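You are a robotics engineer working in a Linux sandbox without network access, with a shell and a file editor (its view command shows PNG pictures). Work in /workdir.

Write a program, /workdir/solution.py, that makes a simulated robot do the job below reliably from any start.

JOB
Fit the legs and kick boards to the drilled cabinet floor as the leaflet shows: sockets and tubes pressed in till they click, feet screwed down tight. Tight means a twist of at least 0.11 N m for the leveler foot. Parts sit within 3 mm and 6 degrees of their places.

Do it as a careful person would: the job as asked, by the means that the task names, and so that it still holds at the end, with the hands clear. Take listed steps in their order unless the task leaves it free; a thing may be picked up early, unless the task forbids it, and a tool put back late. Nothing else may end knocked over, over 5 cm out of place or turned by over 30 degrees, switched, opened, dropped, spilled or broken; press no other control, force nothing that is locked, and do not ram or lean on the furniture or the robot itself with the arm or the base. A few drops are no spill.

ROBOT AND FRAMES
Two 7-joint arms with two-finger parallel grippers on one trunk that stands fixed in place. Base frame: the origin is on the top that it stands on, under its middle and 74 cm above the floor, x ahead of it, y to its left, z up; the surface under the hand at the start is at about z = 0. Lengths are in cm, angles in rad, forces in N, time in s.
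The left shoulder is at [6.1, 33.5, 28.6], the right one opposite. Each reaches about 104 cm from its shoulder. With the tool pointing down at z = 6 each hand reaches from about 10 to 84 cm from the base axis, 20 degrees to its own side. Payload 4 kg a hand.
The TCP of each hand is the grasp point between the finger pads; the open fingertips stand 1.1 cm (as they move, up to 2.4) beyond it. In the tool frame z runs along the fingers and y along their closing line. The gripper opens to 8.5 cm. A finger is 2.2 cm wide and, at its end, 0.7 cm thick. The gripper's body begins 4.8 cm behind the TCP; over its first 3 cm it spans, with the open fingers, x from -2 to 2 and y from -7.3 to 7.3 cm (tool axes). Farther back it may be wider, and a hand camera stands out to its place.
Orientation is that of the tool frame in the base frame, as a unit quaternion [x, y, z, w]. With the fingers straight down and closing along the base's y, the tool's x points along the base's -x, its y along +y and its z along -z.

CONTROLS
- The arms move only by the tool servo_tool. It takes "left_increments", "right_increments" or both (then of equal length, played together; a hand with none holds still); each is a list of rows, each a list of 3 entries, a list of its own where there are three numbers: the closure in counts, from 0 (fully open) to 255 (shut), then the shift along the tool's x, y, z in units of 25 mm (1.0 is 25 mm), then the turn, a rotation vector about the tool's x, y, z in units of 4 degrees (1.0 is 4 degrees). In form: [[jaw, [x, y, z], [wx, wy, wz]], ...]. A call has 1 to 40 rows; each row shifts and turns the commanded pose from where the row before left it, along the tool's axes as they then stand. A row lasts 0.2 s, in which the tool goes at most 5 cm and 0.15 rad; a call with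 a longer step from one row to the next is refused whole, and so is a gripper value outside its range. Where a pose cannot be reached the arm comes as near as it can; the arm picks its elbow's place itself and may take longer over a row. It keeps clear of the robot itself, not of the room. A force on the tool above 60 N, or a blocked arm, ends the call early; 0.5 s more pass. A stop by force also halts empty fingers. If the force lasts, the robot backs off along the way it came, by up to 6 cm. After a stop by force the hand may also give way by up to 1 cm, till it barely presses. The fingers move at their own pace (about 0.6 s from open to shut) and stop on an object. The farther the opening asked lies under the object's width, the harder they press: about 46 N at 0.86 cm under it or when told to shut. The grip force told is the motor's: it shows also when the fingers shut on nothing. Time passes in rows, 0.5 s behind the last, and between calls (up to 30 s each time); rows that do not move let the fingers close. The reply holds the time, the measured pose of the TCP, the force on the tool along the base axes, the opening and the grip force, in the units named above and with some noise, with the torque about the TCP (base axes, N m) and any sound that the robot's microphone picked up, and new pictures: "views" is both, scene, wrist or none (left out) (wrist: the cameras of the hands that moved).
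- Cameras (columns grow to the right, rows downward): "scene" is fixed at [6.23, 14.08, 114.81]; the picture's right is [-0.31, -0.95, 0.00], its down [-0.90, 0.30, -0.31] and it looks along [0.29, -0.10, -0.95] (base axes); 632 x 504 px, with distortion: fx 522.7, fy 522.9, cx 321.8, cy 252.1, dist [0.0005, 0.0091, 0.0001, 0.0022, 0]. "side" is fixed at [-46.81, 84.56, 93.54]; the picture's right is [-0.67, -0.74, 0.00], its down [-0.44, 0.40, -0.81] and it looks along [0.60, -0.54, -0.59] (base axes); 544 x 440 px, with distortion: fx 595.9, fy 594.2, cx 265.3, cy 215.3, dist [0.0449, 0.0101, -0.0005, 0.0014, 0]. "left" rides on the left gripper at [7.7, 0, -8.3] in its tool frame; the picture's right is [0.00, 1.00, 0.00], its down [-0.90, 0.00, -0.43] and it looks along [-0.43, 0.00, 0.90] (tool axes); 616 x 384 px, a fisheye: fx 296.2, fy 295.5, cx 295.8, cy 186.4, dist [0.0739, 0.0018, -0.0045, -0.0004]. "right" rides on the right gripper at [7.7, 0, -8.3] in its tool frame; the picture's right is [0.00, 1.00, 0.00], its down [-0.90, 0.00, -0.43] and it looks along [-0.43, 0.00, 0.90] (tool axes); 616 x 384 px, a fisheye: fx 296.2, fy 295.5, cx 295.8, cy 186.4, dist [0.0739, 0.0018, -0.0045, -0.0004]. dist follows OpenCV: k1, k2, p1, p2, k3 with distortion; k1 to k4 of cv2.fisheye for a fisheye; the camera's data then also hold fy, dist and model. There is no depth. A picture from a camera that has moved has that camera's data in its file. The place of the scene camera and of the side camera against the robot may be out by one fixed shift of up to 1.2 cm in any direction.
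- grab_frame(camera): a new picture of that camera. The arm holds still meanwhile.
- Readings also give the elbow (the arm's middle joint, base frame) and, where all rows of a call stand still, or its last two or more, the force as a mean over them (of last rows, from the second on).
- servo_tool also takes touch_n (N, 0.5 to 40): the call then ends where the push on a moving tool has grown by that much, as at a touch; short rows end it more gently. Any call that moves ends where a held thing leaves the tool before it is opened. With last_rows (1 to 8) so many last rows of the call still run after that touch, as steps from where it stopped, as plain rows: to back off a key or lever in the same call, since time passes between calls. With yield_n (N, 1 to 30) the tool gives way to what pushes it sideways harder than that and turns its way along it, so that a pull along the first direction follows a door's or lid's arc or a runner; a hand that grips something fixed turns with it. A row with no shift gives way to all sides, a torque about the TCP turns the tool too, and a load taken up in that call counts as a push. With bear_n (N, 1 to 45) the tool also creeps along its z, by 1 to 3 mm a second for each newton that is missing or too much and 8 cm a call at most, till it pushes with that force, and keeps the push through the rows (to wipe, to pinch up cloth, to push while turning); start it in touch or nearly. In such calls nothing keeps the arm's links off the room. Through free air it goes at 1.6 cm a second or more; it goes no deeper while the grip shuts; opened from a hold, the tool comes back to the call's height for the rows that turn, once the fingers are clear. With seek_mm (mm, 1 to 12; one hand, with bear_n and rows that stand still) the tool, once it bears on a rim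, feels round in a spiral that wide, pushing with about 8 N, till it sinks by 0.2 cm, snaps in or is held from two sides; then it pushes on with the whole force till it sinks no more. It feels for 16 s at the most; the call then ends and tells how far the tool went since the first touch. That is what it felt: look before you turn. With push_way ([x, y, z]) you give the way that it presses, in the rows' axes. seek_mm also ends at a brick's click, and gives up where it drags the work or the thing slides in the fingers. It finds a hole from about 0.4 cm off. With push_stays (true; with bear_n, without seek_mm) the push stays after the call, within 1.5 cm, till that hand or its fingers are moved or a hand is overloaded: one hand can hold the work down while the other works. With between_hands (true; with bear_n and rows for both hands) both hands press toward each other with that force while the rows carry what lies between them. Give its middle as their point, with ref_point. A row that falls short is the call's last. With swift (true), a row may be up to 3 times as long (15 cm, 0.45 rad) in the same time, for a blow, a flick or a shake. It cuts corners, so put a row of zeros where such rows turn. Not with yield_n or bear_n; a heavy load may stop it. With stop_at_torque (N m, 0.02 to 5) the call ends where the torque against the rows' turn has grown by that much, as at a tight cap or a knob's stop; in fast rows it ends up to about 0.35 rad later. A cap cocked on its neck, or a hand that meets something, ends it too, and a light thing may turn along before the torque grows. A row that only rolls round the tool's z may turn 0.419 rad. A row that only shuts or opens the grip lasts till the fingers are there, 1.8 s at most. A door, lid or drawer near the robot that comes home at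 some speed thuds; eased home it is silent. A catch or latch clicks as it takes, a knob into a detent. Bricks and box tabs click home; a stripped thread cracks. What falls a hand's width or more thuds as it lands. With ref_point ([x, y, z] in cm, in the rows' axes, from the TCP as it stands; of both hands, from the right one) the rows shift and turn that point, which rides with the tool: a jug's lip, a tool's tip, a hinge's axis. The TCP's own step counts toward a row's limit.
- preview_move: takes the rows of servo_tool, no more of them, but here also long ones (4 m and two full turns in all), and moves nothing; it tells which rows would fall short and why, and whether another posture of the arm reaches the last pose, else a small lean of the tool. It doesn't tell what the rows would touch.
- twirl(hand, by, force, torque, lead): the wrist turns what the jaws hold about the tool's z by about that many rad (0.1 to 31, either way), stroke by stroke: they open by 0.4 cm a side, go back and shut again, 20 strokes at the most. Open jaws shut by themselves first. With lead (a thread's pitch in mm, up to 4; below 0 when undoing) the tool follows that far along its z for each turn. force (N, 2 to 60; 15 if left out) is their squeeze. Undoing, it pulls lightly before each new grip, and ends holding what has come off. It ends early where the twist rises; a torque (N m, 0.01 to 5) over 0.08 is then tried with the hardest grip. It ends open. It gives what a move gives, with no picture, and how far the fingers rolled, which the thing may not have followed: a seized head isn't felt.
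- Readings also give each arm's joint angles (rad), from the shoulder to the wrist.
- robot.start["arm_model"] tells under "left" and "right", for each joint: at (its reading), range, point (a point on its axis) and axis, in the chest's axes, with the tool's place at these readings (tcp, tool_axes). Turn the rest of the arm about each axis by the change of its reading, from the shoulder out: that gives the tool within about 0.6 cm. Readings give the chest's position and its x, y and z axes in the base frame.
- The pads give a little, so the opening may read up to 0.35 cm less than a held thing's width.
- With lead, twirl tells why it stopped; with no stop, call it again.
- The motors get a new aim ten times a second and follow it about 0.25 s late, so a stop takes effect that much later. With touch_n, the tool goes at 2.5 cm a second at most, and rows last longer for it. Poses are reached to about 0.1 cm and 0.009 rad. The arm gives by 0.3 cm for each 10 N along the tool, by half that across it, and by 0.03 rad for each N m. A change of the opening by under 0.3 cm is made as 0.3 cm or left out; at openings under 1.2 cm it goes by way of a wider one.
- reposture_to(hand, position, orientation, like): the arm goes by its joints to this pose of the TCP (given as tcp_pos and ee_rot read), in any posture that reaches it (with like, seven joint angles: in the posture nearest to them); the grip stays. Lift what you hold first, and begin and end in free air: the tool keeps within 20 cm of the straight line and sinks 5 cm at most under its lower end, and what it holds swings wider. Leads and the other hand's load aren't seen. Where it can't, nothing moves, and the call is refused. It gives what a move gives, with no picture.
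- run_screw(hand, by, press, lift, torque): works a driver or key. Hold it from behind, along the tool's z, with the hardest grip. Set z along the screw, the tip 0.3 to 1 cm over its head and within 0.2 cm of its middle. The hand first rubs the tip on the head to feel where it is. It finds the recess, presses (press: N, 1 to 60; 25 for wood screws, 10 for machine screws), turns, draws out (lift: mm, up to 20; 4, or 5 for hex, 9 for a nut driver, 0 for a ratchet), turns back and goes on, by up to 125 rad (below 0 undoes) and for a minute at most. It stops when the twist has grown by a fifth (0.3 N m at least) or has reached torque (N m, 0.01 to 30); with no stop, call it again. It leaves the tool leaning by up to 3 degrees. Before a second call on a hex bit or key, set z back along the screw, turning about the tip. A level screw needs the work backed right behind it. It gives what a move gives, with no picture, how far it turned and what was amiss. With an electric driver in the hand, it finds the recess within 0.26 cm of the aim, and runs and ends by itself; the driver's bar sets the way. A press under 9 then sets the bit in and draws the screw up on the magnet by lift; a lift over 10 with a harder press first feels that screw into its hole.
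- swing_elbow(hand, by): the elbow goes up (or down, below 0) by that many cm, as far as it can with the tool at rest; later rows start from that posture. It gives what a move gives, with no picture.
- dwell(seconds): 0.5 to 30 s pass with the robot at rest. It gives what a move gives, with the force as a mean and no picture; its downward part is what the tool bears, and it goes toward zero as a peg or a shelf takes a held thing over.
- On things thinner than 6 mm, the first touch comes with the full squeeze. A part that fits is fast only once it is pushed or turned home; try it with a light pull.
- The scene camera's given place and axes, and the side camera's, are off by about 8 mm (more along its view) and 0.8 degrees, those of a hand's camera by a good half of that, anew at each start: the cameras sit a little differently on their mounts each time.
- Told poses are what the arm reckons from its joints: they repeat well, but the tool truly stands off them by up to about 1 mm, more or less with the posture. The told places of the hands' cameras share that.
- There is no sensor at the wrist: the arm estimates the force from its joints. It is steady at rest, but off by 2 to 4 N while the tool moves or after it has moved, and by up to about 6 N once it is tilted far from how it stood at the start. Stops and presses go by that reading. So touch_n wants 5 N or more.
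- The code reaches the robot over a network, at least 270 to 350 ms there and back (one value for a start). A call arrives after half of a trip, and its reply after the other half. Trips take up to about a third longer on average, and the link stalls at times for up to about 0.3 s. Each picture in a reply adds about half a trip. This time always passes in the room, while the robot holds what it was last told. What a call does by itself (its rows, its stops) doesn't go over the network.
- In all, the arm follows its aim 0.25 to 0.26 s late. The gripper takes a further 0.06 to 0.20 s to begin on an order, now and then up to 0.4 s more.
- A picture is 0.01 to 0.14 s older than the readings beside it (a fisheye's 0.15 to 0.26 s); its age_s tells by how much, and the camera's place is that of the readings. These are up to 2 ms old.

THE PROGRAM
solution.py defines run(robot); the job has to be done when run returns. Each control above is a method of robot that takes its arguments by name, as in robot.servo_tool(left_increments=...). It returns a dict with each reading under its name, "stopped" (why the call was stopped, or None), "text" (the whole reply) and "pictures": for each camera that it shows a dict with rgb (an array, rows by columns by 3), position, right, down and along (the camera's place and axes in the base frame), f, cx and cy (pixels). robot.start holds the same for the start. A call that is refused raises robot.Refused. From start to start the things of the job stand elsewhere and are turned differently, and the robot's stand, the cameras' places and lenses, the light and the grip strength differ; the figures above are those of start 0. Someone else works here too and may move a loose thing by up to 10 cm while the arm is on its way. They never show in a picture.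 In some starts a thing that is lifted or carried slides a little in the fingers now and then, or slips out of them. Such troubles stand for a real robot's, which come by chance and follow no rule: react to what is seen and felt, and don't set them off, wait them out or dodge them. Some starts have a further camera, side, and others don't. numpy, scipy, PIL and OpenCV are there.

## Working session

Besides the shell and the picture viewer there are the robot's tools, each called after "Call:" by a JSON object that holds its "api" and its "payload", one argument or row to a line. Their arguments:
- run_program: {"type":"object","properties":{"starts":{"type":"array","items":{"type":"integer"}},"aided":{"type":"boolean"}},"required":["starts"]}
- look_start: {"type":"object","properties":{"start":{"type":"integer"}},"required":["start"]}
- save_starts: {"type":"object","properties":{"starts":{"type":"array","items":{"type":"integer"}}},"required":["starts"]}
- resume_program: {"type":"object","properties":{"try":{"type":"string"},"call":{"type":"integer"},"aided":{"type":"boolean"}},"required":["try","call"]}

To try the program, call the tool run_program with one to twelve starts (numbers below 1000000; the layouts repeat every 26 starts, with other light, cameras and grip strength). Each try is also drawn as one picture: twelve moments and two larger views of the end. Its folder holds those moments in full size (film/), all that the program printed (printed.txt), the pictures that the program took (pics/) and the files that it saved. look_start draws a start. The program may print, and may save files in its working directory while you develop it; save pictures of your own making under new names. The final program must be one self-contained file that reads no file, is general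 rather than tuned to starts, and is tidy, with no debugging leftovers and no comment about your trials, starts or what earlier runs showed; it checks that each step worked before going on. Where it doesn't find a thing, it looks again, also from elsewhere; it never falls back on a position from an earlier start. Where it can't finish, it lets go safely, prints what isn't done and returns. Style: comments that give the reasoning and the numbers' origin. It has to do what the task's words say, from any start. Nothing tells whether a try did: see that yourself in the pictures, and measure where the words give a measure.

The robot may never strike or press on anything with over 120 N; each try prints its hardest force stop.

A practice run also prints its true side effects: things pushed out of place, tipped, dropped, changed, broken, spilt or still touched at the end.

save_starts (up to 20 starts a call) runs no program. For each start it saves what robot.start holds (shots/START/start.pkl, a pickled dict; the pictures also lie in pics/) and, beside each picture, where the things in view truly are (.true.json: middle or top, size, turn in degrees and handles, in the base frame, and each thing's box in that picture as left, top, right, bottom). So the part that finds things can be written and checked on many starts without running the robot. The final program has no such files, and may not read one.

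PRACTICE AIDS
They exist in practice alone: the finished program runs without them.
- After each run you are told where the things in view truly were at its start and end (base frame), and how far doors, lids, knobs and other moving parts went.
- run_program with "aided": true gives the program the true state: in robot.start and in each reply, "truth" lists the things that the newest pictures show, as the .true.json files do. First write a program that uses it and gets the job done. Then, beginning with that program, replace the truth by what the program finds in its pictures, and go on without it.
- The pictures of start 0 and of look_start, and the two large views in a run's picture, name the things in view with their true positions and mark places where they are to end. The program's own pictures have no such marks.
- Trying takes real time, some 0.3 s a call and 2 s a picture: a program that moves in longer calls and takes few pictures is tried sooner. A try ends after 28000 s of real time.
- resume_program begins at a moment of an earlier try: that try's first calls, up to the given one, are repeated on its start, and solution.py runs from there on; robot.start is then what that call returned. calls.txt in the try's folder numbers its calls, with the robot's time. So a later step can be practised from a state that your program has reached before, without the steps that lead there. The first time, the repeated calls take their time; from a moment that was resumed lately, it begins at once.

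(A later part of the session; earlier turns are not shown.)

```bash
cd /workdir && cat src/p2* src/p3*
```

```text
# ======================================================================== the robot's geometry

FULL_OPENING = 8.5
DOWN = turn(Y, math.pi)              # fingers down, the camera on the side of -x
# The hand camera in the tool frame: x to the picture's right, y down it, z along the view.
CAMERA = shift([7.7, 0, -8.3]) @ turn(Y, -math.asin(0.43)) @ turn(Z, math.pi / 2)


def tip_reach(opening):
    """How far the fingertips stand beyond the TCP: they swing on 5.67 cm links (fitted to touches)."""
    return math.sqrt(5.67 ** 2 - (max(opening, 1.1) / 2 - 0.55) ** 2) - 3.2


def pad_balls(opening):
    """The finger pads (2.2 x 0.7 x 3.8 cm) in the tool frame, as rows of x, y, z, radius."""
    y, tip = opening / 2, tip_reach(opening)
    one = [(x, y + 0.35, tip - back, 0.35) for x in (-0.75, 0, 0.75) for back in (0.35, 1.1, 2.0, 3.0)]
    one += [(x, y + out, tip, 0) for x in (-1.1, 1.1) for out in (0, 0.7)]
    return np.vstack([one, np.multiply(one, [1, -1, 1, 1])])


def body_balls(opening):
    """The rest of the hand likewise: links, palm, hand camera and the wrist's sensor housing."""
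    y, tip = opening / 2, tip_reach(opening)
    knuckle, root = np.array([y + 2.2, tip - 5.0]), np.array([5.2 + y / 4, -8.4])
    hinge, pivot = np.array([y + 0.7, tip - 4.6]), np.array([1.3, -7.6])
    one = [(0, y + 0.65, tip - 2.6, 0.7)]
    one += [(x, y + 1.1, tip - 3.8, 0.9) for x in (-0.5, 0.5)]
    one += [(x, *(knuckle + s * (root - knuckle)), 1.1) for x in (-0.5, 0.5) for s in (0, 0.35, 0.7, 1)]
    one += [(x, *(hinge + s * (pivot - hinge)), 1.0) for x in (-1, 1) for s in (0, 0.4, 0.8)]
    one += [(0, 2.0, -8.6, 2.6), (0, 4.2, -8.8, 1.7), (6.2, 2.8, -18.2, 2.2)]
    middle = [(0, 0, -10.8, 4.0), (0, 0, -14, 4.2), (5, 0, -11.5, 1.8), (8.2, 0, -9.4, 3.0),
              (6.2, 0, -18.2, 2.4)]
    return np.vstack([one, np.multiply(one, [1, -1, 1, 1]), middle])


class Chain:
    """One arm's kinematics, from the model that the robot tells."""

    def __init__(self, start, side):
        model, chest = start["arm_model"][side], np.array(start["chest position"])
        self.limits = np.array(model["range"])
        self.axes, self.points = unit(np.array(model["axis"])), np.array(model["point"]) + chest
        self.tool = shift(np.array(model["tcp"]) + chest)
        self.tool[:3, :3] = Rotation.from_matrix(np.transpose(model["tool_axes"])).as_matrix()
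        # Refer all to zero readings, where the arm stands straight up with axes along z and y.
        self.tool, self.points, self.axes = self.forward(-np.array(model["at"]))
        self.signs = np.sign(self.axes.sum(1))

    def forward(self, q):
        """The tool's pose, and a point and the axis of each joint."""
        q = np.asarray(q, float)
        link = np.tile(np.eye(4), q.shape[:-1] + (1, 1))
        points, axes = [], []
        for i, (point, axis) in enumerate(zip(self.points, self.axes)):
            points.append(link[..., :3, :3] @ point + place(link))
            axes.append(link[..., :3, :3] @ axis)
            link = link @ turn(axis, q[..., i])
            link[..., :3, 3] = points[-1] - link[..., :3, :3] @ point
        return link @ self.tool, np.stack(points, -2), np.stack(axes, -2)

    def follow(self, q, pose, steps=3):
        """Joints for a nearby pose by the least change, as the robot's servo finds them."""
        for _ in range(steps):
            tool, points, axes = self.forward(q)
            lever = np.cross(axes, place(tool)[..., None, :] - points)
            rows = np.concatenate([lever / 30, axes], -1)      # 30 cm count as much as 1 rad
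            off = pose[..., :3, :3] @ np.swapaxes(tool[..., :3, :3], -1, -2)
            spin = (off - np.swapaxes(off, -1, -2))[..., [2, 0, 1], [1, 2, 0]] / 2
            error = np.concatenate([(place(pose) - place(tool)) / 30, spin], -1)[..., None]
            q = q + (rows @ np.linalg.solve(np.swapaxes(rows, -1, -2) @ rows + 1e-3 * np.eye(6), error))[..., 0]
        return q

    def postures(self, poses):
        """Joints (n x 14 x 7) for n tool poses: seven leans of the elbow, the wrist bent either way.

        The closed form is that of a ball shoulder and a ball wrist; NaN where there is none.
        """
        upper, fore = self.points[3, 2] - self.points[1, 2], self.points[5, 2] - self.points[3, 2]
        shoulder = np.array([*self.points[0, :2], self.points[1, 2]])
        aside = self.points[2, 1] - self.points[0, 1], self.points[4, 1] - self.points[2, 1]
        wrist = (place(poses) - (self.tool[2, 3] - self.points[5, 2]) * poses[:, :3, 2] - shoulder)[:, None]
        q3 = np.array([0, -0.5, 0.5, -1.0, 1.0, -1.5, 1.5]) + 0 * wrist[..., 0]
        sideways = 0.0
        with np.errstate(invalid="ignore"):
            for _ in range(3):      # the links' small side offsets, by iteration
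                square = (wrist ** 2).sum(-1) - aside[1] ** 2 - 2 * aside[0] * sideways + aside[0] ** 2
                q4 = np.arccos((square - upper ** 2 - fore ** 2) / (2 * upper * fore)) + 0 * q3
                sideways = fore * np.sin(q4) * np.sin(q3) + aside[1] * np.cos(q3) + aside[0]
            ahead = fore * np.sin(q4) * np.cos(q3) - aside[1] * np.sin(q3)
            out = np.sqrt(wrist[..., 0] ** 2 + wrist[..., 1] ** 2 - sideways ** 2)
            q1 = np.arctan2(wrist[..., 1], wrist[..., 0]) - np.arctan2(sideways, out)
            q2 = np.arctan2(out, wrist[..., 2]) - np.arctan2(ahead, upper + fore * np.cos(q4))
            arm = turn(Z, q1) @ turn(Y, q2) @ turn(Z, q3) @ turn(Y, q4)
            rest = np.swapaxes(arm[..., :3, :3], -1, -2) @ poses[:, None, :3, :3] @ self.tool[:3, :3].T
            q5, q6 = np.arctan2(rest[..., 1, 2], rest[..., 0, 2]), np.arccos(rest[..., 2, 2])
            q7 = np.arctan2(rest[..., 2, 1], -rest[..., 2, 0])
            q = np.concatenate([np.stack([q1, q2, q3, q4, q5, q6, q7], -1),
                                np.stack([q1, q2, q3, q4, q5 + math.pi, -q6, q7 + math.pi], -1)], 1)
            return (q * self.signs + math.pi) % (2 * math.pi) - math.pi

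    def room(self, q):
        """How far the joint nearest to its end is from it."""
        return np.minimum(q - self.limits[:, 0], self.limits[:, 1] - q).min(-1)

    # Balls along the links, as shares of the way from one joint's point to another's.
    LINKS = np.array([(1, 3, 0, 7.0), (1, 3, 0.2, 6.3), (1, 3, 0.4, 5.3), (1, 3, 0.6, 5.3), (1, 3, 0.8, 6.3),
                      (3, 5, 0, 7.0), (3, 5, 0.22, 5.8), (3, 5, 0.44, 4.6), (3, 5, 0.63, 4.6),
                      (3, 5, 0.82, 5.2), (5, 6, 0, 5.8), (5, 6, 0.3, 5.0), (5, 6, 0.58, 4.3),
                      (5, 6, 0.82, 4.3)])

    def link_balls(self, q):
        """Middles and radii of the balls that cover the arm from the shoulder to the hand."""
        points = self.forward(q)[1]
        a, b = points[..., self.LINKS[:, 0].astype(int), :], points[..., self.LINKS[:, 1].astype(int), :]
        return a + self.LINKS[:, 2:3] * (b - a), self.LINKS[:, 3]



# ======================================================================== pictures

# Ranges of warmth, greenness and lightness against the table's, as measured on the things: all that is
# grey, black or white lies 0.5 below the table in warmth, the blue label 1.1.
GREY = ((-0.75, -0.27), (-1, 0.03))
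TINTS = {"socket": (*GREY, (-9, 0.0)), "foot": (*GREY, (-1.3, 0.15)), "tube": (*GREY, (-0.65, 0.8)),
         "connector": (*GREY, (-0.1, 9)), "floor": ((-9, -0.27), (-1, 0.03), (0.1, 9)),
         "label": ((-9, -0.75), (-1, 1), (-0.8, 9)), "leaflet": ((-9, -0.22), (-1, 1), (-0.5, 9)),
         "racks": ((-0.25, 9), (0.025, 1), (0.05, 9)), "table": ((-0.2, 9), (-1, 1), (-9, 9)),
         "clip": (*GREY, (-9, 0.2)), "grey": (*GREY, (-9, 9)),
         **{board: ((-9, -0.25), (0.05, 1), (-9, 9)) for board in BOARDS}}

CELL = 0.5
CELLS = np.stack(np.meshgrid(np.arange(-30, 90, CELL), np.arange(-90, 90, CELL), indexing="ij"), -1)


class View:
    """A hand camera's picture, with the robot as it stood then."""

    def __init__(self, picture, arm, arms):
        self.arm, self.rgb = arm, picture["rgb"].astype(np.float32)
        self.told = shift(picture["position"])
        self.told[:3, :3] = Rotation.from_matrix(
            np.transpose([picture["right"], picture["down"], picture["along"]])).as_matrix()
        self.focal = np.array([picture["f"], picture["fy"]])
        self.centre, self.bend = np.array([picture["cx"], picture["cy"]]), np.array(picture["dist"])
        # How far off the robot is in each pixel; the own finger pads are drawn exactly.
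        self.depth = np.full(self.rgb.shape[:2], 999, np.float32)
        self.depth[-28:] = 0                     # the palm
        y, tip = arm.width / 2, tip_reach(arm.width)
        self.pads = [box(-1.2, 1.2, s * (y - 0.08), s * (y + 0.85), tip - 4.2, tip + 0.1).moved(arm.tool)
                     for s in (-1, 1)]
        for other in arms:
            middles, radii = other.balls()
            for middle, radius in zip(middles, radii):
                if other is not arm or radius > 0.5:
                    self.paint_ball(middle, radius + (0.15 if radius < 3 else 0.5))
        for solid in POST + COLUMNS["left"] + COLUMNS["right"]:
            for piece in solid.pieces():
                self.paint(self.depth, piece.grown(0.3))
        # Colours are logarithms of ratios, which shadows hardly change, and are taken against the
        # table's: that is the commonest warm colour in the middle of the bench.
        red, green, blue = np.moveaxis(np.log(cv2.GaussianBlur(self.rgb, (0, 0), 0.8) + 8), 2, 0)
        colours = np.dstack([red - blue, green - (red + blue) / 2, (red + green + blue) / 3])
        pixels = self.pixels(np.dstack([CELLS, 0 * CELLS[..., 0]])[length(CELLS - [30, 0]) < 45])[None, ::3]
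        bench = self.sample(colours, pixels)[0][self.sample(self.depth, pixels)[0] == 999]
        bench = bench[bench[:, 0] > 0.2]
        colours -= np.median(bench, 0) if len(bench) > 20 else (0.5, 0, 4.5)
        self.warm, self.green, light = np.moveaxis(colours, 2, 0)
        bare = (self.warm > -0.15).astype(np.float32)
        self.light = light - cv2.blur(light * bare, (91, 91)) / (cv2.blur(bare, (91, 91)) + 0.1)
        self.tints = {}

    @property
    def pose(self):
        return self.told @ self.arm.mount

    def pixels(self, points):
        """Where points show, by OpenCV's fisheye model."""
        local = (points - place(self.pose)) @ self.pose[:3, :3]
        out = np.maximum(np.hypot(local[..., 0], local[..., 1]), 1e-9)
        angle = np.minimum(np.arctan2(out, local[..., 2]), 1.5)
        bent = angle * np.polyval([*self.bend[::-1], 1], angle ** 2)
        return local[..., :2] * (bent / out)[..., None] * self.focal + self.centre

    def sample(self, image, pixels, outside=0.0):
        """The image's values at pixels (n x m x 2)."""
        return cv2.remap(image, pixels.astype(np.float32), None, cv2.INTER_LINEAR,
                         borderValue=(outside,) * 4)

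    def tint(self, kind):
        """How well each pixel has the kind's colour, from 0 to 1."""
        if kind not in self.tints:
            ranges = zip((self.warm, self.green, self.light), TINTS[kind], (0.15, 0.04, 0.3))
            self.tints[kind] = np.prod([np.clip(0.5 + np.minimum(image - low, high - image) / soft, 0, 1)
                                        for image, (low, high), soft in ranges], 0)
        return self.tints[kind]

    def covered(self, solids):
        """A mask of the pixels that the solids would fill."""
        depth = np.full_like(self.depth, 999)
        for solid in solids:
            for piece in solid.grown(0.15).pieces():
                self.paint(depth, piece)
        return depth < 999

    def plain(self, known):
        """A mask of the pixels that have only the table, the racks or the cabinet floor to show.

        Elsewhere the robot, other things and the room have all colours and edges.
        """
        plain = (self.depth == 999) & ~self.covered(self.pads + solids_of(
            thing for thing in known if thing.kind not in ("floor", "racks")))
        for racks in [thing for thing in known if thing.kind == "racks"]:
            rim = np.linspace(TABLE, np.roll(TABLE, -1, 0), 20, axis=1).reshape(-1, 2)
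            rim = self.pixels(carry(racks.pose, np.c_[rim - 4 * Y[:2] * (rim[:, 1:] < -29), 0 * rim[:, 0]]))
            plain &= cv2.fillPoly(np.zeros(plain.shape, np.uint8), [np.round(rim).astype(np.int32)], 1) > 0
        return plain

    def paint_outline(self, depth, points, distance):
        pixels = self.pixels(points)
        if ((points - place(self.pose)) @ self.pose[:3, 2]).min() > 0:
            layer = np.full_like(depth, 999)
            cv2.fillConvexPoly(layer, cv2.convexHull(np.round(pixels).astype(np.int32)), float(distance))
            np.minimum(depth, layer, out=depth)

    def paint(self, depth, solid):
        """Enter a solid in a map of depths, at the distance of its middle."""
        self.paint_outline(depth, solid.corners(), length(place(solid.pose) - place(self.pose)))

    def paint_ball(self, middle, radius):
        ray = middle - place(self.pose)
        distance = length(ray)
        if distance > 1.1 * radius:
            across = unit(np.cross(ray, self.pose[:3, 0] + 0.01))
            around = np.arange(12)[:, None] * math.pi / 6
            ring = np.cos(around) * across + np.sin(around) * np.cross(unit(ray), across)
            self.paint_outline(self.depth, middle + ring * radius / math.sqrt(1 - (radius / distance) ** 2),
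                               distance - radius)

    def shows(self, points, solids):
        """Which points are in the picture and hidden neither by the robot nor by the solids."""
        eye, pixels = place(self.pose), self.pixels(points)
        seen = self.sample(self.depth, np.round(pixels)[None])[0] > length(points - eye)
        seen &= (pixels > 2).all(1) & (pixels < np.array(self.depth.shape[::-1]) - 3).all(1)
        middle = points.mean(0)
        spread, ray = length(points - middle).max(), middle - eye
        for solid in solids + self.pads:
            offset = place(solid.pose) - eye
            aside = offset - np.clip(offset @ ray / (ray @ ray), 0, 1) * ray
            if seen.any() and length(aside) < spread + length(solid.half):
                seen &= ~solid.hides(eye, points)
        return seen


# ---------------------------------------------------------------- coarse search by colour

def chart(view, plain, z):
    """The pixels of the table's cells at a height, and their weights: near views count more."""
    points = np.dstack([CELLS, np.full(CELLS.shape[:2], z)])
    pixels = view.pixels(points).astype(np.float32)
    return pixels, view.sample(plain.astype(np.float32), pixels) * (45 / length(points - place(view.pose))) ** 3


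def evidence(kind, views, known, heights):
    """For each height a map over the table: the share of the views that show the kind's colour there."""
    total, weight = np.zeros((2, len(heights), *CELLS.shape[:2]), np.float32)
< truncated lines 268-367 >
...= np.vstack(points), np.vstack(ways)
    if kind == "connector":         # where two of its solids join flush there is no edge
        first = np.roll(ways, 1, 1)
        filled = sum(np.min([solid.distance(points + 0.03 * (a * first + b * np.cross(ways, first)))
                             for solid in SHAPES[kind]], 0) < 0 for a in (-1, 1) for b in (-1, 1))
        return points[filled % 2 == 1], ways[filled % 2 == 1]
    there = (points[:, 1] < CLIP_OUT + 0.9) | (kind not in BOARDS)      # the clips are open behind
    return points[there], ways[there]


def outline(thing, eye):
    """The creases of a thing, and the lines where its cylinders turn away from the eye."""
    points, ways = creases(thing.kind)
    points, ways = [carry(thing.pose, points)], [ways @ thing.pose[:3, :3].T]
    for solid in thing.solids():
        x, y, _ = carry(inv(solid.pose), [eye])[0]
        radius, count = solid.half[0], int(solid.half[2] * 3)
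        if solid.round and count and math.hypot(x, y) > radius:
            for sign in (-1, 1):
                angle = math.atan2(y, x) + sign * math.acos(radius / math.hypot(x, y))
                along = ((np.arange(count) + 0.5) / count * 2 - 1) * solid.half[2]
                points.append(carry(solid.pose, along[:, None] * Z + radius * turn(Z, angle)[:3, 0]))
                ways.append(np.tile(solid.pose[:3, 2], (count, 1)))
    return np.vstack(points), np.vstack(ways)


Edges = collections.namedtuple("Edges", "points pull miss strength")


def edges(thing, view, solids, reach):
    """Look for the thing's edges up to `reach` pixels from where they should show.

    Gives the points, the pixels that each moves across its edge per cm of shift (pull), the pixels
    by which the edge was found off (miss), and how clear it is, from 0 to 1.
    """
    points, ways = outline(thing, place(view.pose))
    seen = view.shows(points, solids + [solid.grown(-0.04) for solid in thing.solids()])
    points, ways = points[seen], ways[seen]
    if not len(points):
        return Edges(points, points, np.zeros(0), np.zeros(0))
    pixels = view.pixels(points)
    slope = (view.pixels(points[:, None] + 0.01 * np.eye(3)) - pixels[:, None]) / 0.01
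    along = unit(np.einsum("ni,nij->nj", ways, slope))
    across = along[:, ::-1] * [-1, 1]
    steps = np.arange(-2 * reach - 4, 2 * reach + 5) / 2
    line = pixels[:, None] + steps[:, None] * across[:, None]
    colours = np.mean([view.sample(view.rgb, line + k * along[:, None]) for k in (-1, 0, 1)], 0)
    step = length(colours[:, 3:] - colours[:, :-3])
    contrast = step / ((colours[:, 3:] + colours[:, :-3]).mean(2) / 2 + 25)
    steps = (steps[3:] + steps[:-3])[1:-1] / 2
    before, here, after = step[:, :-2], step[:, 1:-1], step[:, 2:]
    clear = np.clip(contrast[:, 1:-1] / 0.2 - 0.25, 0, 1) * ((here >= before) & (here > after))
    rows = np.arange(len(points))
    best = ((clear + 0.5 * contrast[:, 1:-1] * (clear > 0)) * np.exp(-(steps / reach) ** 2)).argmax(1)
    before, here, after = before[rows, best], here[rows, best], after[rows, best]
    miss = steps[best] + np.clip(0.25 * (after - before) / np.maximum(2 * here - before - after, 1e-6), -0.5, 0.5)
    return Edges(points, np.einsum("nij,nj->ni", slope, across), miss, clear[rows, best])


def levers(found, frame):
    """Pixels of miss per unit of shift and of turn along the axes of a frame."""
    return np.c_[found.pull @ frame[:3, :3], np.cross(found.points - place(frame), found.pull) @ frame[:3, :3]]


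def fit(thing, views, solids, spread, frame=None, reach=6, mounts=(), riders=()):
    """Move a thing onto its edges in the views; its riders go along, and their edges count too.

    `spread` is how far it may be off in shift and turn along the frame's axes (the base's, about its
    middle, if none is given). The camera mounts of the arms given are fitted with it. Gives the share
    of its edges that then show where they should.
    """
    frame = shift(thing.middle()) if frame is None else frame
    group = {member: member.pose for member in (thing, *riders)}
    starts = [arm.mount for arm in mounts]
    spread = np.concatenate([spread] + [[0.6] * 3 + [0.012] * 3] * len(mounts)) + 1e-6
    change = np.zeros(len(spread))

    def cover(member):
        return solids + [solid for other in group if other is not member for solid in other.solids()]

    for reach in [max(2, round(reach * share)) for share in (1, 1, 0.7, 0.5, 0.35, 0.2, 0.2)]:
        rows, misses, weights = [], [], []
        for view, member in itertools.product(views, group):
            found = edges(member, view, cover(member), reach)
            rows.append(np.hstack([levers(found, frame)]
                                  + [-levers(found, view.pose) * (arm is view.arm) for arm in mounts]))
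            misses.append(found.miss)
            weights.append(found.strength)
        rows, misses, weights = np.vstack(rows), np.concatenate(misses), np.concatenate(weights)
        step = np.zeros(len(spread))
        for _ in range(4):          # least squares in which far edges lose their say
            weighed = rows.T * weights / (1 + ((misses - rows @ step) / (0.3 * reach)) ** 2) ** 2
            step = np.linalg.solve(weighed @ rows + np.diag(spread ** -2.0), weighed @ misses - change / spread ** 2)
        change += step
        for member, start in group.items():
            member.pose = frame @ twist(change[:6]) @ inv(frame) @ start
        for i, arm in enumerate(mounts):
            arm.mount = starts[i] @ twist(change[6 * i + 6:6 * i + 12])
    found = [edges(member, view, cover(member), 3) for view, member in itertools.product(views, group)]
    thing.seen = sum(np.minimum(length(f.pull) / 10, 1).sum() for f in found)      # far edges tell less
    return support(found)


def support(found):
    """The share of edges that show within about a pixel and 0.05 cm of their places."""
    return (sum((f.strength * np.exp(-(f.miss / (0.9 + 0.05 * length(f.pull))) ** 2)).sum() for f in found)
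            / (sum(len(f.miss) for f in found) + 5))


# ---------------------------------------------------------------- finding things

# Scores: a part in its true pose gets 0.4 to 0.85 (the shiny connector from 0.3), one in a wrong pose
# up to 0.5, and a stain, hole or shadow mostly under 0.25.
LIKELY, SURE = 0.25, 0.55


def best_views(thing, views, solids, count=6):
    """The views that show most of a thing from nearest by."""
    points = thing.points()
    worth = [view.shows(points, solids).mean() / length(thing.middle() - place(view.pose)) ** 2 for view in views]
    return [views[i] for i in np.argsort(worth)[::-1][:count] if worth[i] > 0]


def shade(points, views, solids, image):
    """The mean of image(view) at the points, in all views that show them."""
    values = [view.sample(image(view), view.pixels(points)[None])[0][view.shows(points, solids)] for view in views]
    return np.concatenate(values).sum() / max(1, sum(map(len, values)))


def colouring(thing, views, solids):
    """How well the thing has its kind's colour, from 0 to 1."""
    body = thing.body()
    points = carry(body.pose, list(itertools.product((-0.55, 0, 0.55), repeat=3)) * body.half)
    if thing.kind == "connector":    # only its upper face does not mirror the table
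        points[:, 2] = body.corners()[:, 2].max()

    def tint(view):                  # from close by, the hand's own shadow upsets the lightness
        near = length(place(view.pose) - thing.middle()) < 25 and thing.kind not in BOARDS
        return view.tint("grey" if near else thing.kind)

    match = shade(points, views, solids, tint)
    if thing.kind in BOARDS:         # the grey stems of its clips tell which way it faces
        stems = np.array([place(stem.pose @ shift([x, y, stem.half[2]]))
                          for stem in thing.solids()[1:3] for x in (-0.3, 0.3) for y in (0, 0.5)])
        match *= 0.5 + 0.5 * shade(stems, views, solids + [body], lambda view: view.tint("clip"))
    return match


def footing(thing, known):
    """How well a thing rests on the table and on others, neither sunk into them nor afloat, from 0 to 1."""
    points, gap = thing.points(), thing.lowest()
    for other in known:
        local = carry(inv(other.pose), points)
        for x, y, radius in BORES.get(other.kind, ()):
            local = local[np.hypot(local[:, 0] - x, local[:, 1] - y) > radius + 0.5]
        for solid in SHAPES[other.kind][:1 if other.kind in BOARDS else None]:       # clips are open rings
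            gap = solid.distance(local).min(initial=gap)
    if thing.kind in BOARDS:
        gap = min(thing.lowest(), 0)
    return math.exp(-(max(-gap - 0.35, gap - 0.6, 0) / 0.5) ** 2)


def settle(kind, poses, views, known, reach=6, lean=None):
    """The best fit of a kind from several first poses at about one place, as a thing with a score."""
    things, solids = [Thing(kind, pose) for pose in poses], hiding(known)
    views = best_views(things[0], views, solids)
    # Sockets and feet wobble on their narrow ends by up to 6 degrees.
    lean = lean or {"socket": 0.06, "foot": 0.06, "tube": 0.015}.get(kind, 0)
    for thing in things if views else ():
        match = fit(thing, views, solids, [1, 1, 0.05 + lean * (1 + 8 * lean), lean, lean, 0.3], reach=reach)
        thing.score = match * colouring(thing, views, solids) * footing(thing, known)
    return max(things, key=Thing.merit)


def variants(thing):
    """Poses at a thing's place, and on the same ground, that look much alike in a coarse search."""
    kind = thing.kind
    if kind in ("socket", "foot"):
        ground = shift([*thing.middle()[:2], thing.lowest() * (thing.lowest() > 0.6)])
        return [pose for tilt in RESTS[kind] for pose in spun(ground @ resting(kind, tilt), kind, 6 if tilt % 180 else 1)]
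    if kind == "connector":          # turned about the middle of its outline, or about its core
        angles = np.arange(0, 360, 30 if thing.tilt() < 45 else 90) * DEG
        return [*(thing.pose @ shift([0.4, 0.4, 0]) @ turn(Z, angles) @ shift([-0.4, -0.4, 0])),
                *(thing.pose @ turn(Z, np.arange(1, 4) * math.pi / 2))]
    return spun(thing.pose, kind, 2 if kind in BOARDS else 1)


def tumbles(thing):
    """Poses in which a fallen thing may lean on something: any for the stubby ones, else those near its own."""
    if thing.kind in ("socket", "foot"):         # about the middle of the collar or the pad
        bulk = shift(2.45 * Z)
        return [shift(place(thing.pose @ bulk)) @ turn(Z, spin) @ turn(Y, tilt * DEG) @ inv(bulk)
                for tilt, count in ((0, 1), (30, 6), (55, 8), (85, 8), (115, 8), (150, 6), (180, 1))
                for spin in np.arange(count) * 2 * math.pi / count]
    middle = shift(height(thing.kind) / 2 * Z)
    return [thing.pose] + [thing.pose @ middle @ turn(axis, sign * 18 * DEG) @ inv(middle)
                           for axis in (X, Y) for sign in (-1, 1)]


def resolve(thing, views, known, fallen, reach=6):
    """The best of a first fit and its variants; it takes two views to tell how one that has fallen leans."""
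    def better(poses, margin, reach, lean=None):
        return max(thing, settle(thing.kind, poses, views, known, reach, lean),
                   key=lambda find: find.merit() * (margin if find is thing else 1))

    # The connector is nearly square, and its best variant may itself be only a step toward the right one.
    for _ in range(2 if thing.kind == "connector" else 1 if fallen or thing.score < SURE else 0):
        thing = better(variants(thing), 1.05, reach)
    for _ in range(2 if fallen and len(views) > 1 else 0):
        before, thing = thing, better(tumbles(thing), 1.15, 10, 0.25)
        if thing is before:
            break
    return thing


def overlap(a, b):
    points = a.points() + 0.35 * (a.middle() - a.points())
    return min(solid.distance(points).min() for solid in b.solids()) < -0.1


def hiding(things):
    """Solids that hide what lies behind the things, but not the edges of what touches them."""
    return [solid.grown(-min(0.1, solid.half.min() / 2)) for solid in solids_of(things)]


def candidates(kind, views, known, where, count, fallen):
    """First fits of a kind wherever it seems to show: on the table, or on the racks or the cabinet floor."""
    supports = solids_of(thing for thing in known if thing.kind in ("floor", "racks"))
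    # Sockets and feet look much the same in all their rests. Only tubes lie on their sides unless they fell.
    for tilt in RESTS[kind][:None if kind == "tube" or fallen and kind not in ROUND else 1]:
        rest = resting(kind, tilt)
        yaws = np.arange(0, 180 if kind not in BOARDS or tilt >= 0 else 360, 5 if kind in BOARDS else 10 if tilt else 180)
        for pose in guesses(kind, rest, yaws * DEG, views, known, count, where):
            poses, under = [pose], Thing(kind, pose).points() * [1, 1, 0] + Z
            if fallen:
                poses += [shift(top * Z) @ pose for top in {2 * solid.half[2] for solid in supports
                                                            if solid.distance(under).min() < -0.3}]
            if fallen and kind == "foot":        # most often it comes to lie on its sole
                poses += [pose @ shift(height(kind) * Z) @ turn(Y, math.pi) for pose in poses]
            yield settle(kind, poses, views, known, 6 if kind in ROUND else 10)
        for ground in (0, FLOOR_TOP) if fallen and kind == "connector" else ():
            for pose in shapes(shift(ground * Z) @ rest, views, known, count // 2, where):
                yield settle(kind, variants(Thing(kind, pose)), views, known)


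def search(kinds, views, known, where, fallen, hints=(), odds=lambda thing: 1):
    """The best new things for a list of kinds (one each), of which none stands in another.

    Hints are things that may be there; odds(thing) weighs a find's merit by what else is known.
    """
    def ranked(things):
        return sorted(things, key=lambda thing: -thing.merit() * odds(thing))

    found = []
    for kind in sorted(set(kinds)):
        firsts = [settle(kind, [hint.pose], views, known) for hint in hints if hint.kind == kind]
        firsts += candidates(kind, views, known, where, 2 * kinds.count(kind) + 6, fallen)
        found += [resolve(thing, views, known, fallen) for thing in ranked(firsts)[:kinds.count(kind) + 4] if thing.score > 0.05]
    chosen, wanted = [], list(kinds)
    for thing in ranked(found):
        others = chosen + [other for other in known if other.kind in SEATS and other.seat is None]
        if thing.kind in wanted and thing.score > LIKELY and not any(overlap(thing, other) for other in others):
            chosen.append(thing)
            wanted.remove(thing.kind)
    if chosen and wanted:            # what stands close beside a find shows better once that is known
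        chosen += search(wanted, views, known + chosen, where, fallen, hints, odds)
    return chosen
```

```bash
cd /workdir && sed -n 146,252p src/p3_vision.py
```

```text
def evidence(kind, views, known, heights):
    """For each height a map over the table: the share of the views that show the kind's colour there."""
    total, weight = np.zeros((2, len(heights), *CELLS.shape[:2]), np.float32)
    for view in views:
        plain, tint = view.plain(known), view.tint(kind)
        # The cabinet floor is as colourless as the parts. All are darker than it but the connector.
        floor = plain & view.covered(solids_of(thing for thing in known if thing.kind == "floor"))
        if kind == "connector":
            plain &= ~floor
        elif floor.any():
            tint = tint * (~floor | (view.light < np.median(view.light[floor]) - 0.2))
        for i, z in enumerate(heights):
            pixels, sharp = chart(view, plain, z)
            total[i] += sharp * view.sample(tint, pixels)
            weight[i] += sharp
    return total / (weight + 0.3)


def peaks(scores, poses, least, count, spacing):
    """The best places in maps over the table, one map for each of the poses; gives those poses shifted there."""
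    best, which, found = scores.max(0), scores.argmax(0), []
    while len(found) < count and best.max() > least:
        cell = np.unravel_index(best.argmax(), best.shape)
        found.append(shift([*CELLS[cell], 0]) @ poses[which[cell]])
        best[length(CELLS - CELLS[cell]) < spacing] = least
    return found


def guesses(kind, rest, yaws, views, known, count, where=True):
    """The likeliest poses of a kind in one way of resting: its colour inside, none just around it."""
    thing = Thing(kind, rest)
    solids, top = thing.solids(), thing.body().corners()[:, 2].max()
    reach = int((max(length(solid.corners()[:, :2]).max() for solid in solids) + 2) / CELL)
    if kind == "leaflet":            # by its stand
        heights = [0.1]
    elif top < 5:
        heights = [max(top - 1, top / 2)]
    else:                            # the connector's sides mirror the table
        heights = [top - 0.3] if kind == "connector" else [0.3 * top, 0.8 * top]
    maps = evidence(kind, views, known, heights)
    steps = np.arange(-reach, reach + 1) * CELL
    scores = np.zeros((len(yaws), *CELLS.shape[:2]), np.float32)
    for (score, yaw), (z, shares) in itertools.product(zip(scores, yaws), zip(heights, maps)):
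        points = carry(turn(Z, -yaw), np.stack(np.meshgrid(steps, steps, z, indexing="ij"), -1).reshape(-1, 3))
        distance = np.min([solid.distance(points) for solid in solids], 0).reshape(len(steps), -1)
        inside, around = distance < 0, (distance > 0.8) & (distance < 2)
        score += where * cv2.filter2D(shares, -1, inside / inside.sum() - 0.6 * around / around.sum())
    return peaks(scores, turn(Z, yaws) @ rest, 0.2 * len(heights), count, max(3, 0.4 * reach * CELL))


def shapes(rest, views, known, count, where):
    """The likeliest poses of the connector in one way of resting, by the four edges of its upper face alone."""
    corners = np.vstack([solid.corners() for solid in Thing("connector", rest).solids()])
    low, high = corners.min(0), corners.max(0)
    total, weight = np.zeros((*CELLS.shape[:2], 2), np.float32), 0.3
    for view in views:               # edges as vectors of twice their angle, in pictures four times finer than the cells
        pixels, sharp = chart(view, view.plain(known), high[2])
        image = view.sample(np.log(view.rgb.mean(2) + 25), cv2.resize(pixels, None, fx=4, fy=4))
        slope = np.dot(np.dstack(np.gradient(cv2.GaussianBlur(image, (0, 0), 1))), [1, 1j])
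        edge = slope ** 2 / (np.abs(slope) ** 2 + 0.015 ** 2)
        total += sharp[..., None] * cv2.resize(np.dstack([edge.real, edge.imag]), None, fx=0.25, fy=0.25,
                                               interpolation=cv2.INTER_AREA)
        weight = weight + sharp[..., None]
    steps = np.arange(-12, 13) * CELL
    yaws, scores, half = np.arange(0, 180, 7.5) * DEG, [], (high - low)[:2] / 2 - 0.1
    for yaw in yaws:
        local = np.stack(np.meshgrid(steps, steps, indexing="ij"), -1) @ turn(Z, yaw)[:2, :2]
        aligned, sides = (total / weight) @ [math.cos(2 * yaw), math.sin(2 * yaw)], []
        for axis, sign in itertools.product((0, 1), (-1, 1)):
            side = np.exp(-((local[..., axis] - sign * half[axis]) / 0.35) ** 2) * (np.abs(local[..., 1 - axis]) < half[1 - axis])
            sides.append(cv2.filter2D(aligned, -1, (1 - 2 * axis) * side / side.sum()).clip(0))
        scores.append(where * np.prod(sides, 0) ** 0.25)
    return peaks(np.array(scores), turn(Z, yaws) @ shift(-(low + high) / 2 * [1, 1, 0]) @ rest, 0.1, count, 3)


# ---------------------------------------------------------------- exact poses from edges

# Circles that show as edges besides those of the solids.
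MARKS = {"floor": [cylinder(0.72, FLOOR_TOP, FLOOR_TOP, x, y) for x, y in HOLES],
         "socket": [cylinder(1.5, 4.2, 4.2)],
         **{kind: [cylinder(1.5, top, top, x, CLIP_OUT) for x in along] for kind, (along, _, top) in CLIPS.items()}}


@functools.cache
def creases(kind):
    """Points on a kind's fixed edges, and the edges' directions."""
    points, ways = [], []
    for solid in SHAPES[kind] + MARKS.get(kind, []):
        if solid.round:
            around = np.arange(24) * math.pi / 12
            ring = np.c_[np.cos(around), np.sin(around), 0 * around]
            for z in {-solid.half[2], solid.half[2]}:
                points.append(carry(solid.pose, ring * solid.half[0] + z * Z))
                ways.append(np.cross(Z, ring) @ solid.pose[:3, :3].T)
            continue
        for axis, a, b in itertools.product(range(3), (-1, 1), (-1, 1)):
            # The connector's long sides mirror the table and are faint; its ends tell more.
            count = min(round(4 * math.sqrt(solid.half[axis])), 3 if kind == "connector" else 99)
            along = (np.arange(count) + 0.5) / count * 2 - 1
            local = np.roll(np.c_[along, a + 0 * along, b + 0 * along], axis, 1)
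            points.append(carry(solid.pose, local * solid.half))
            ways.append(np.tile(solid.pose[:3, axis], (count, 1)))
    points, ways = np.vstack(points), np.vstack(ways)
    if kind == "connector":         # where two of its solids join flush there is no edge
        first = np.roll(ways, 1, 1)
        filled = sum(np.min([solid.distance(points + 0.03 * (a * first + b * np.cross(ways, first)))
```

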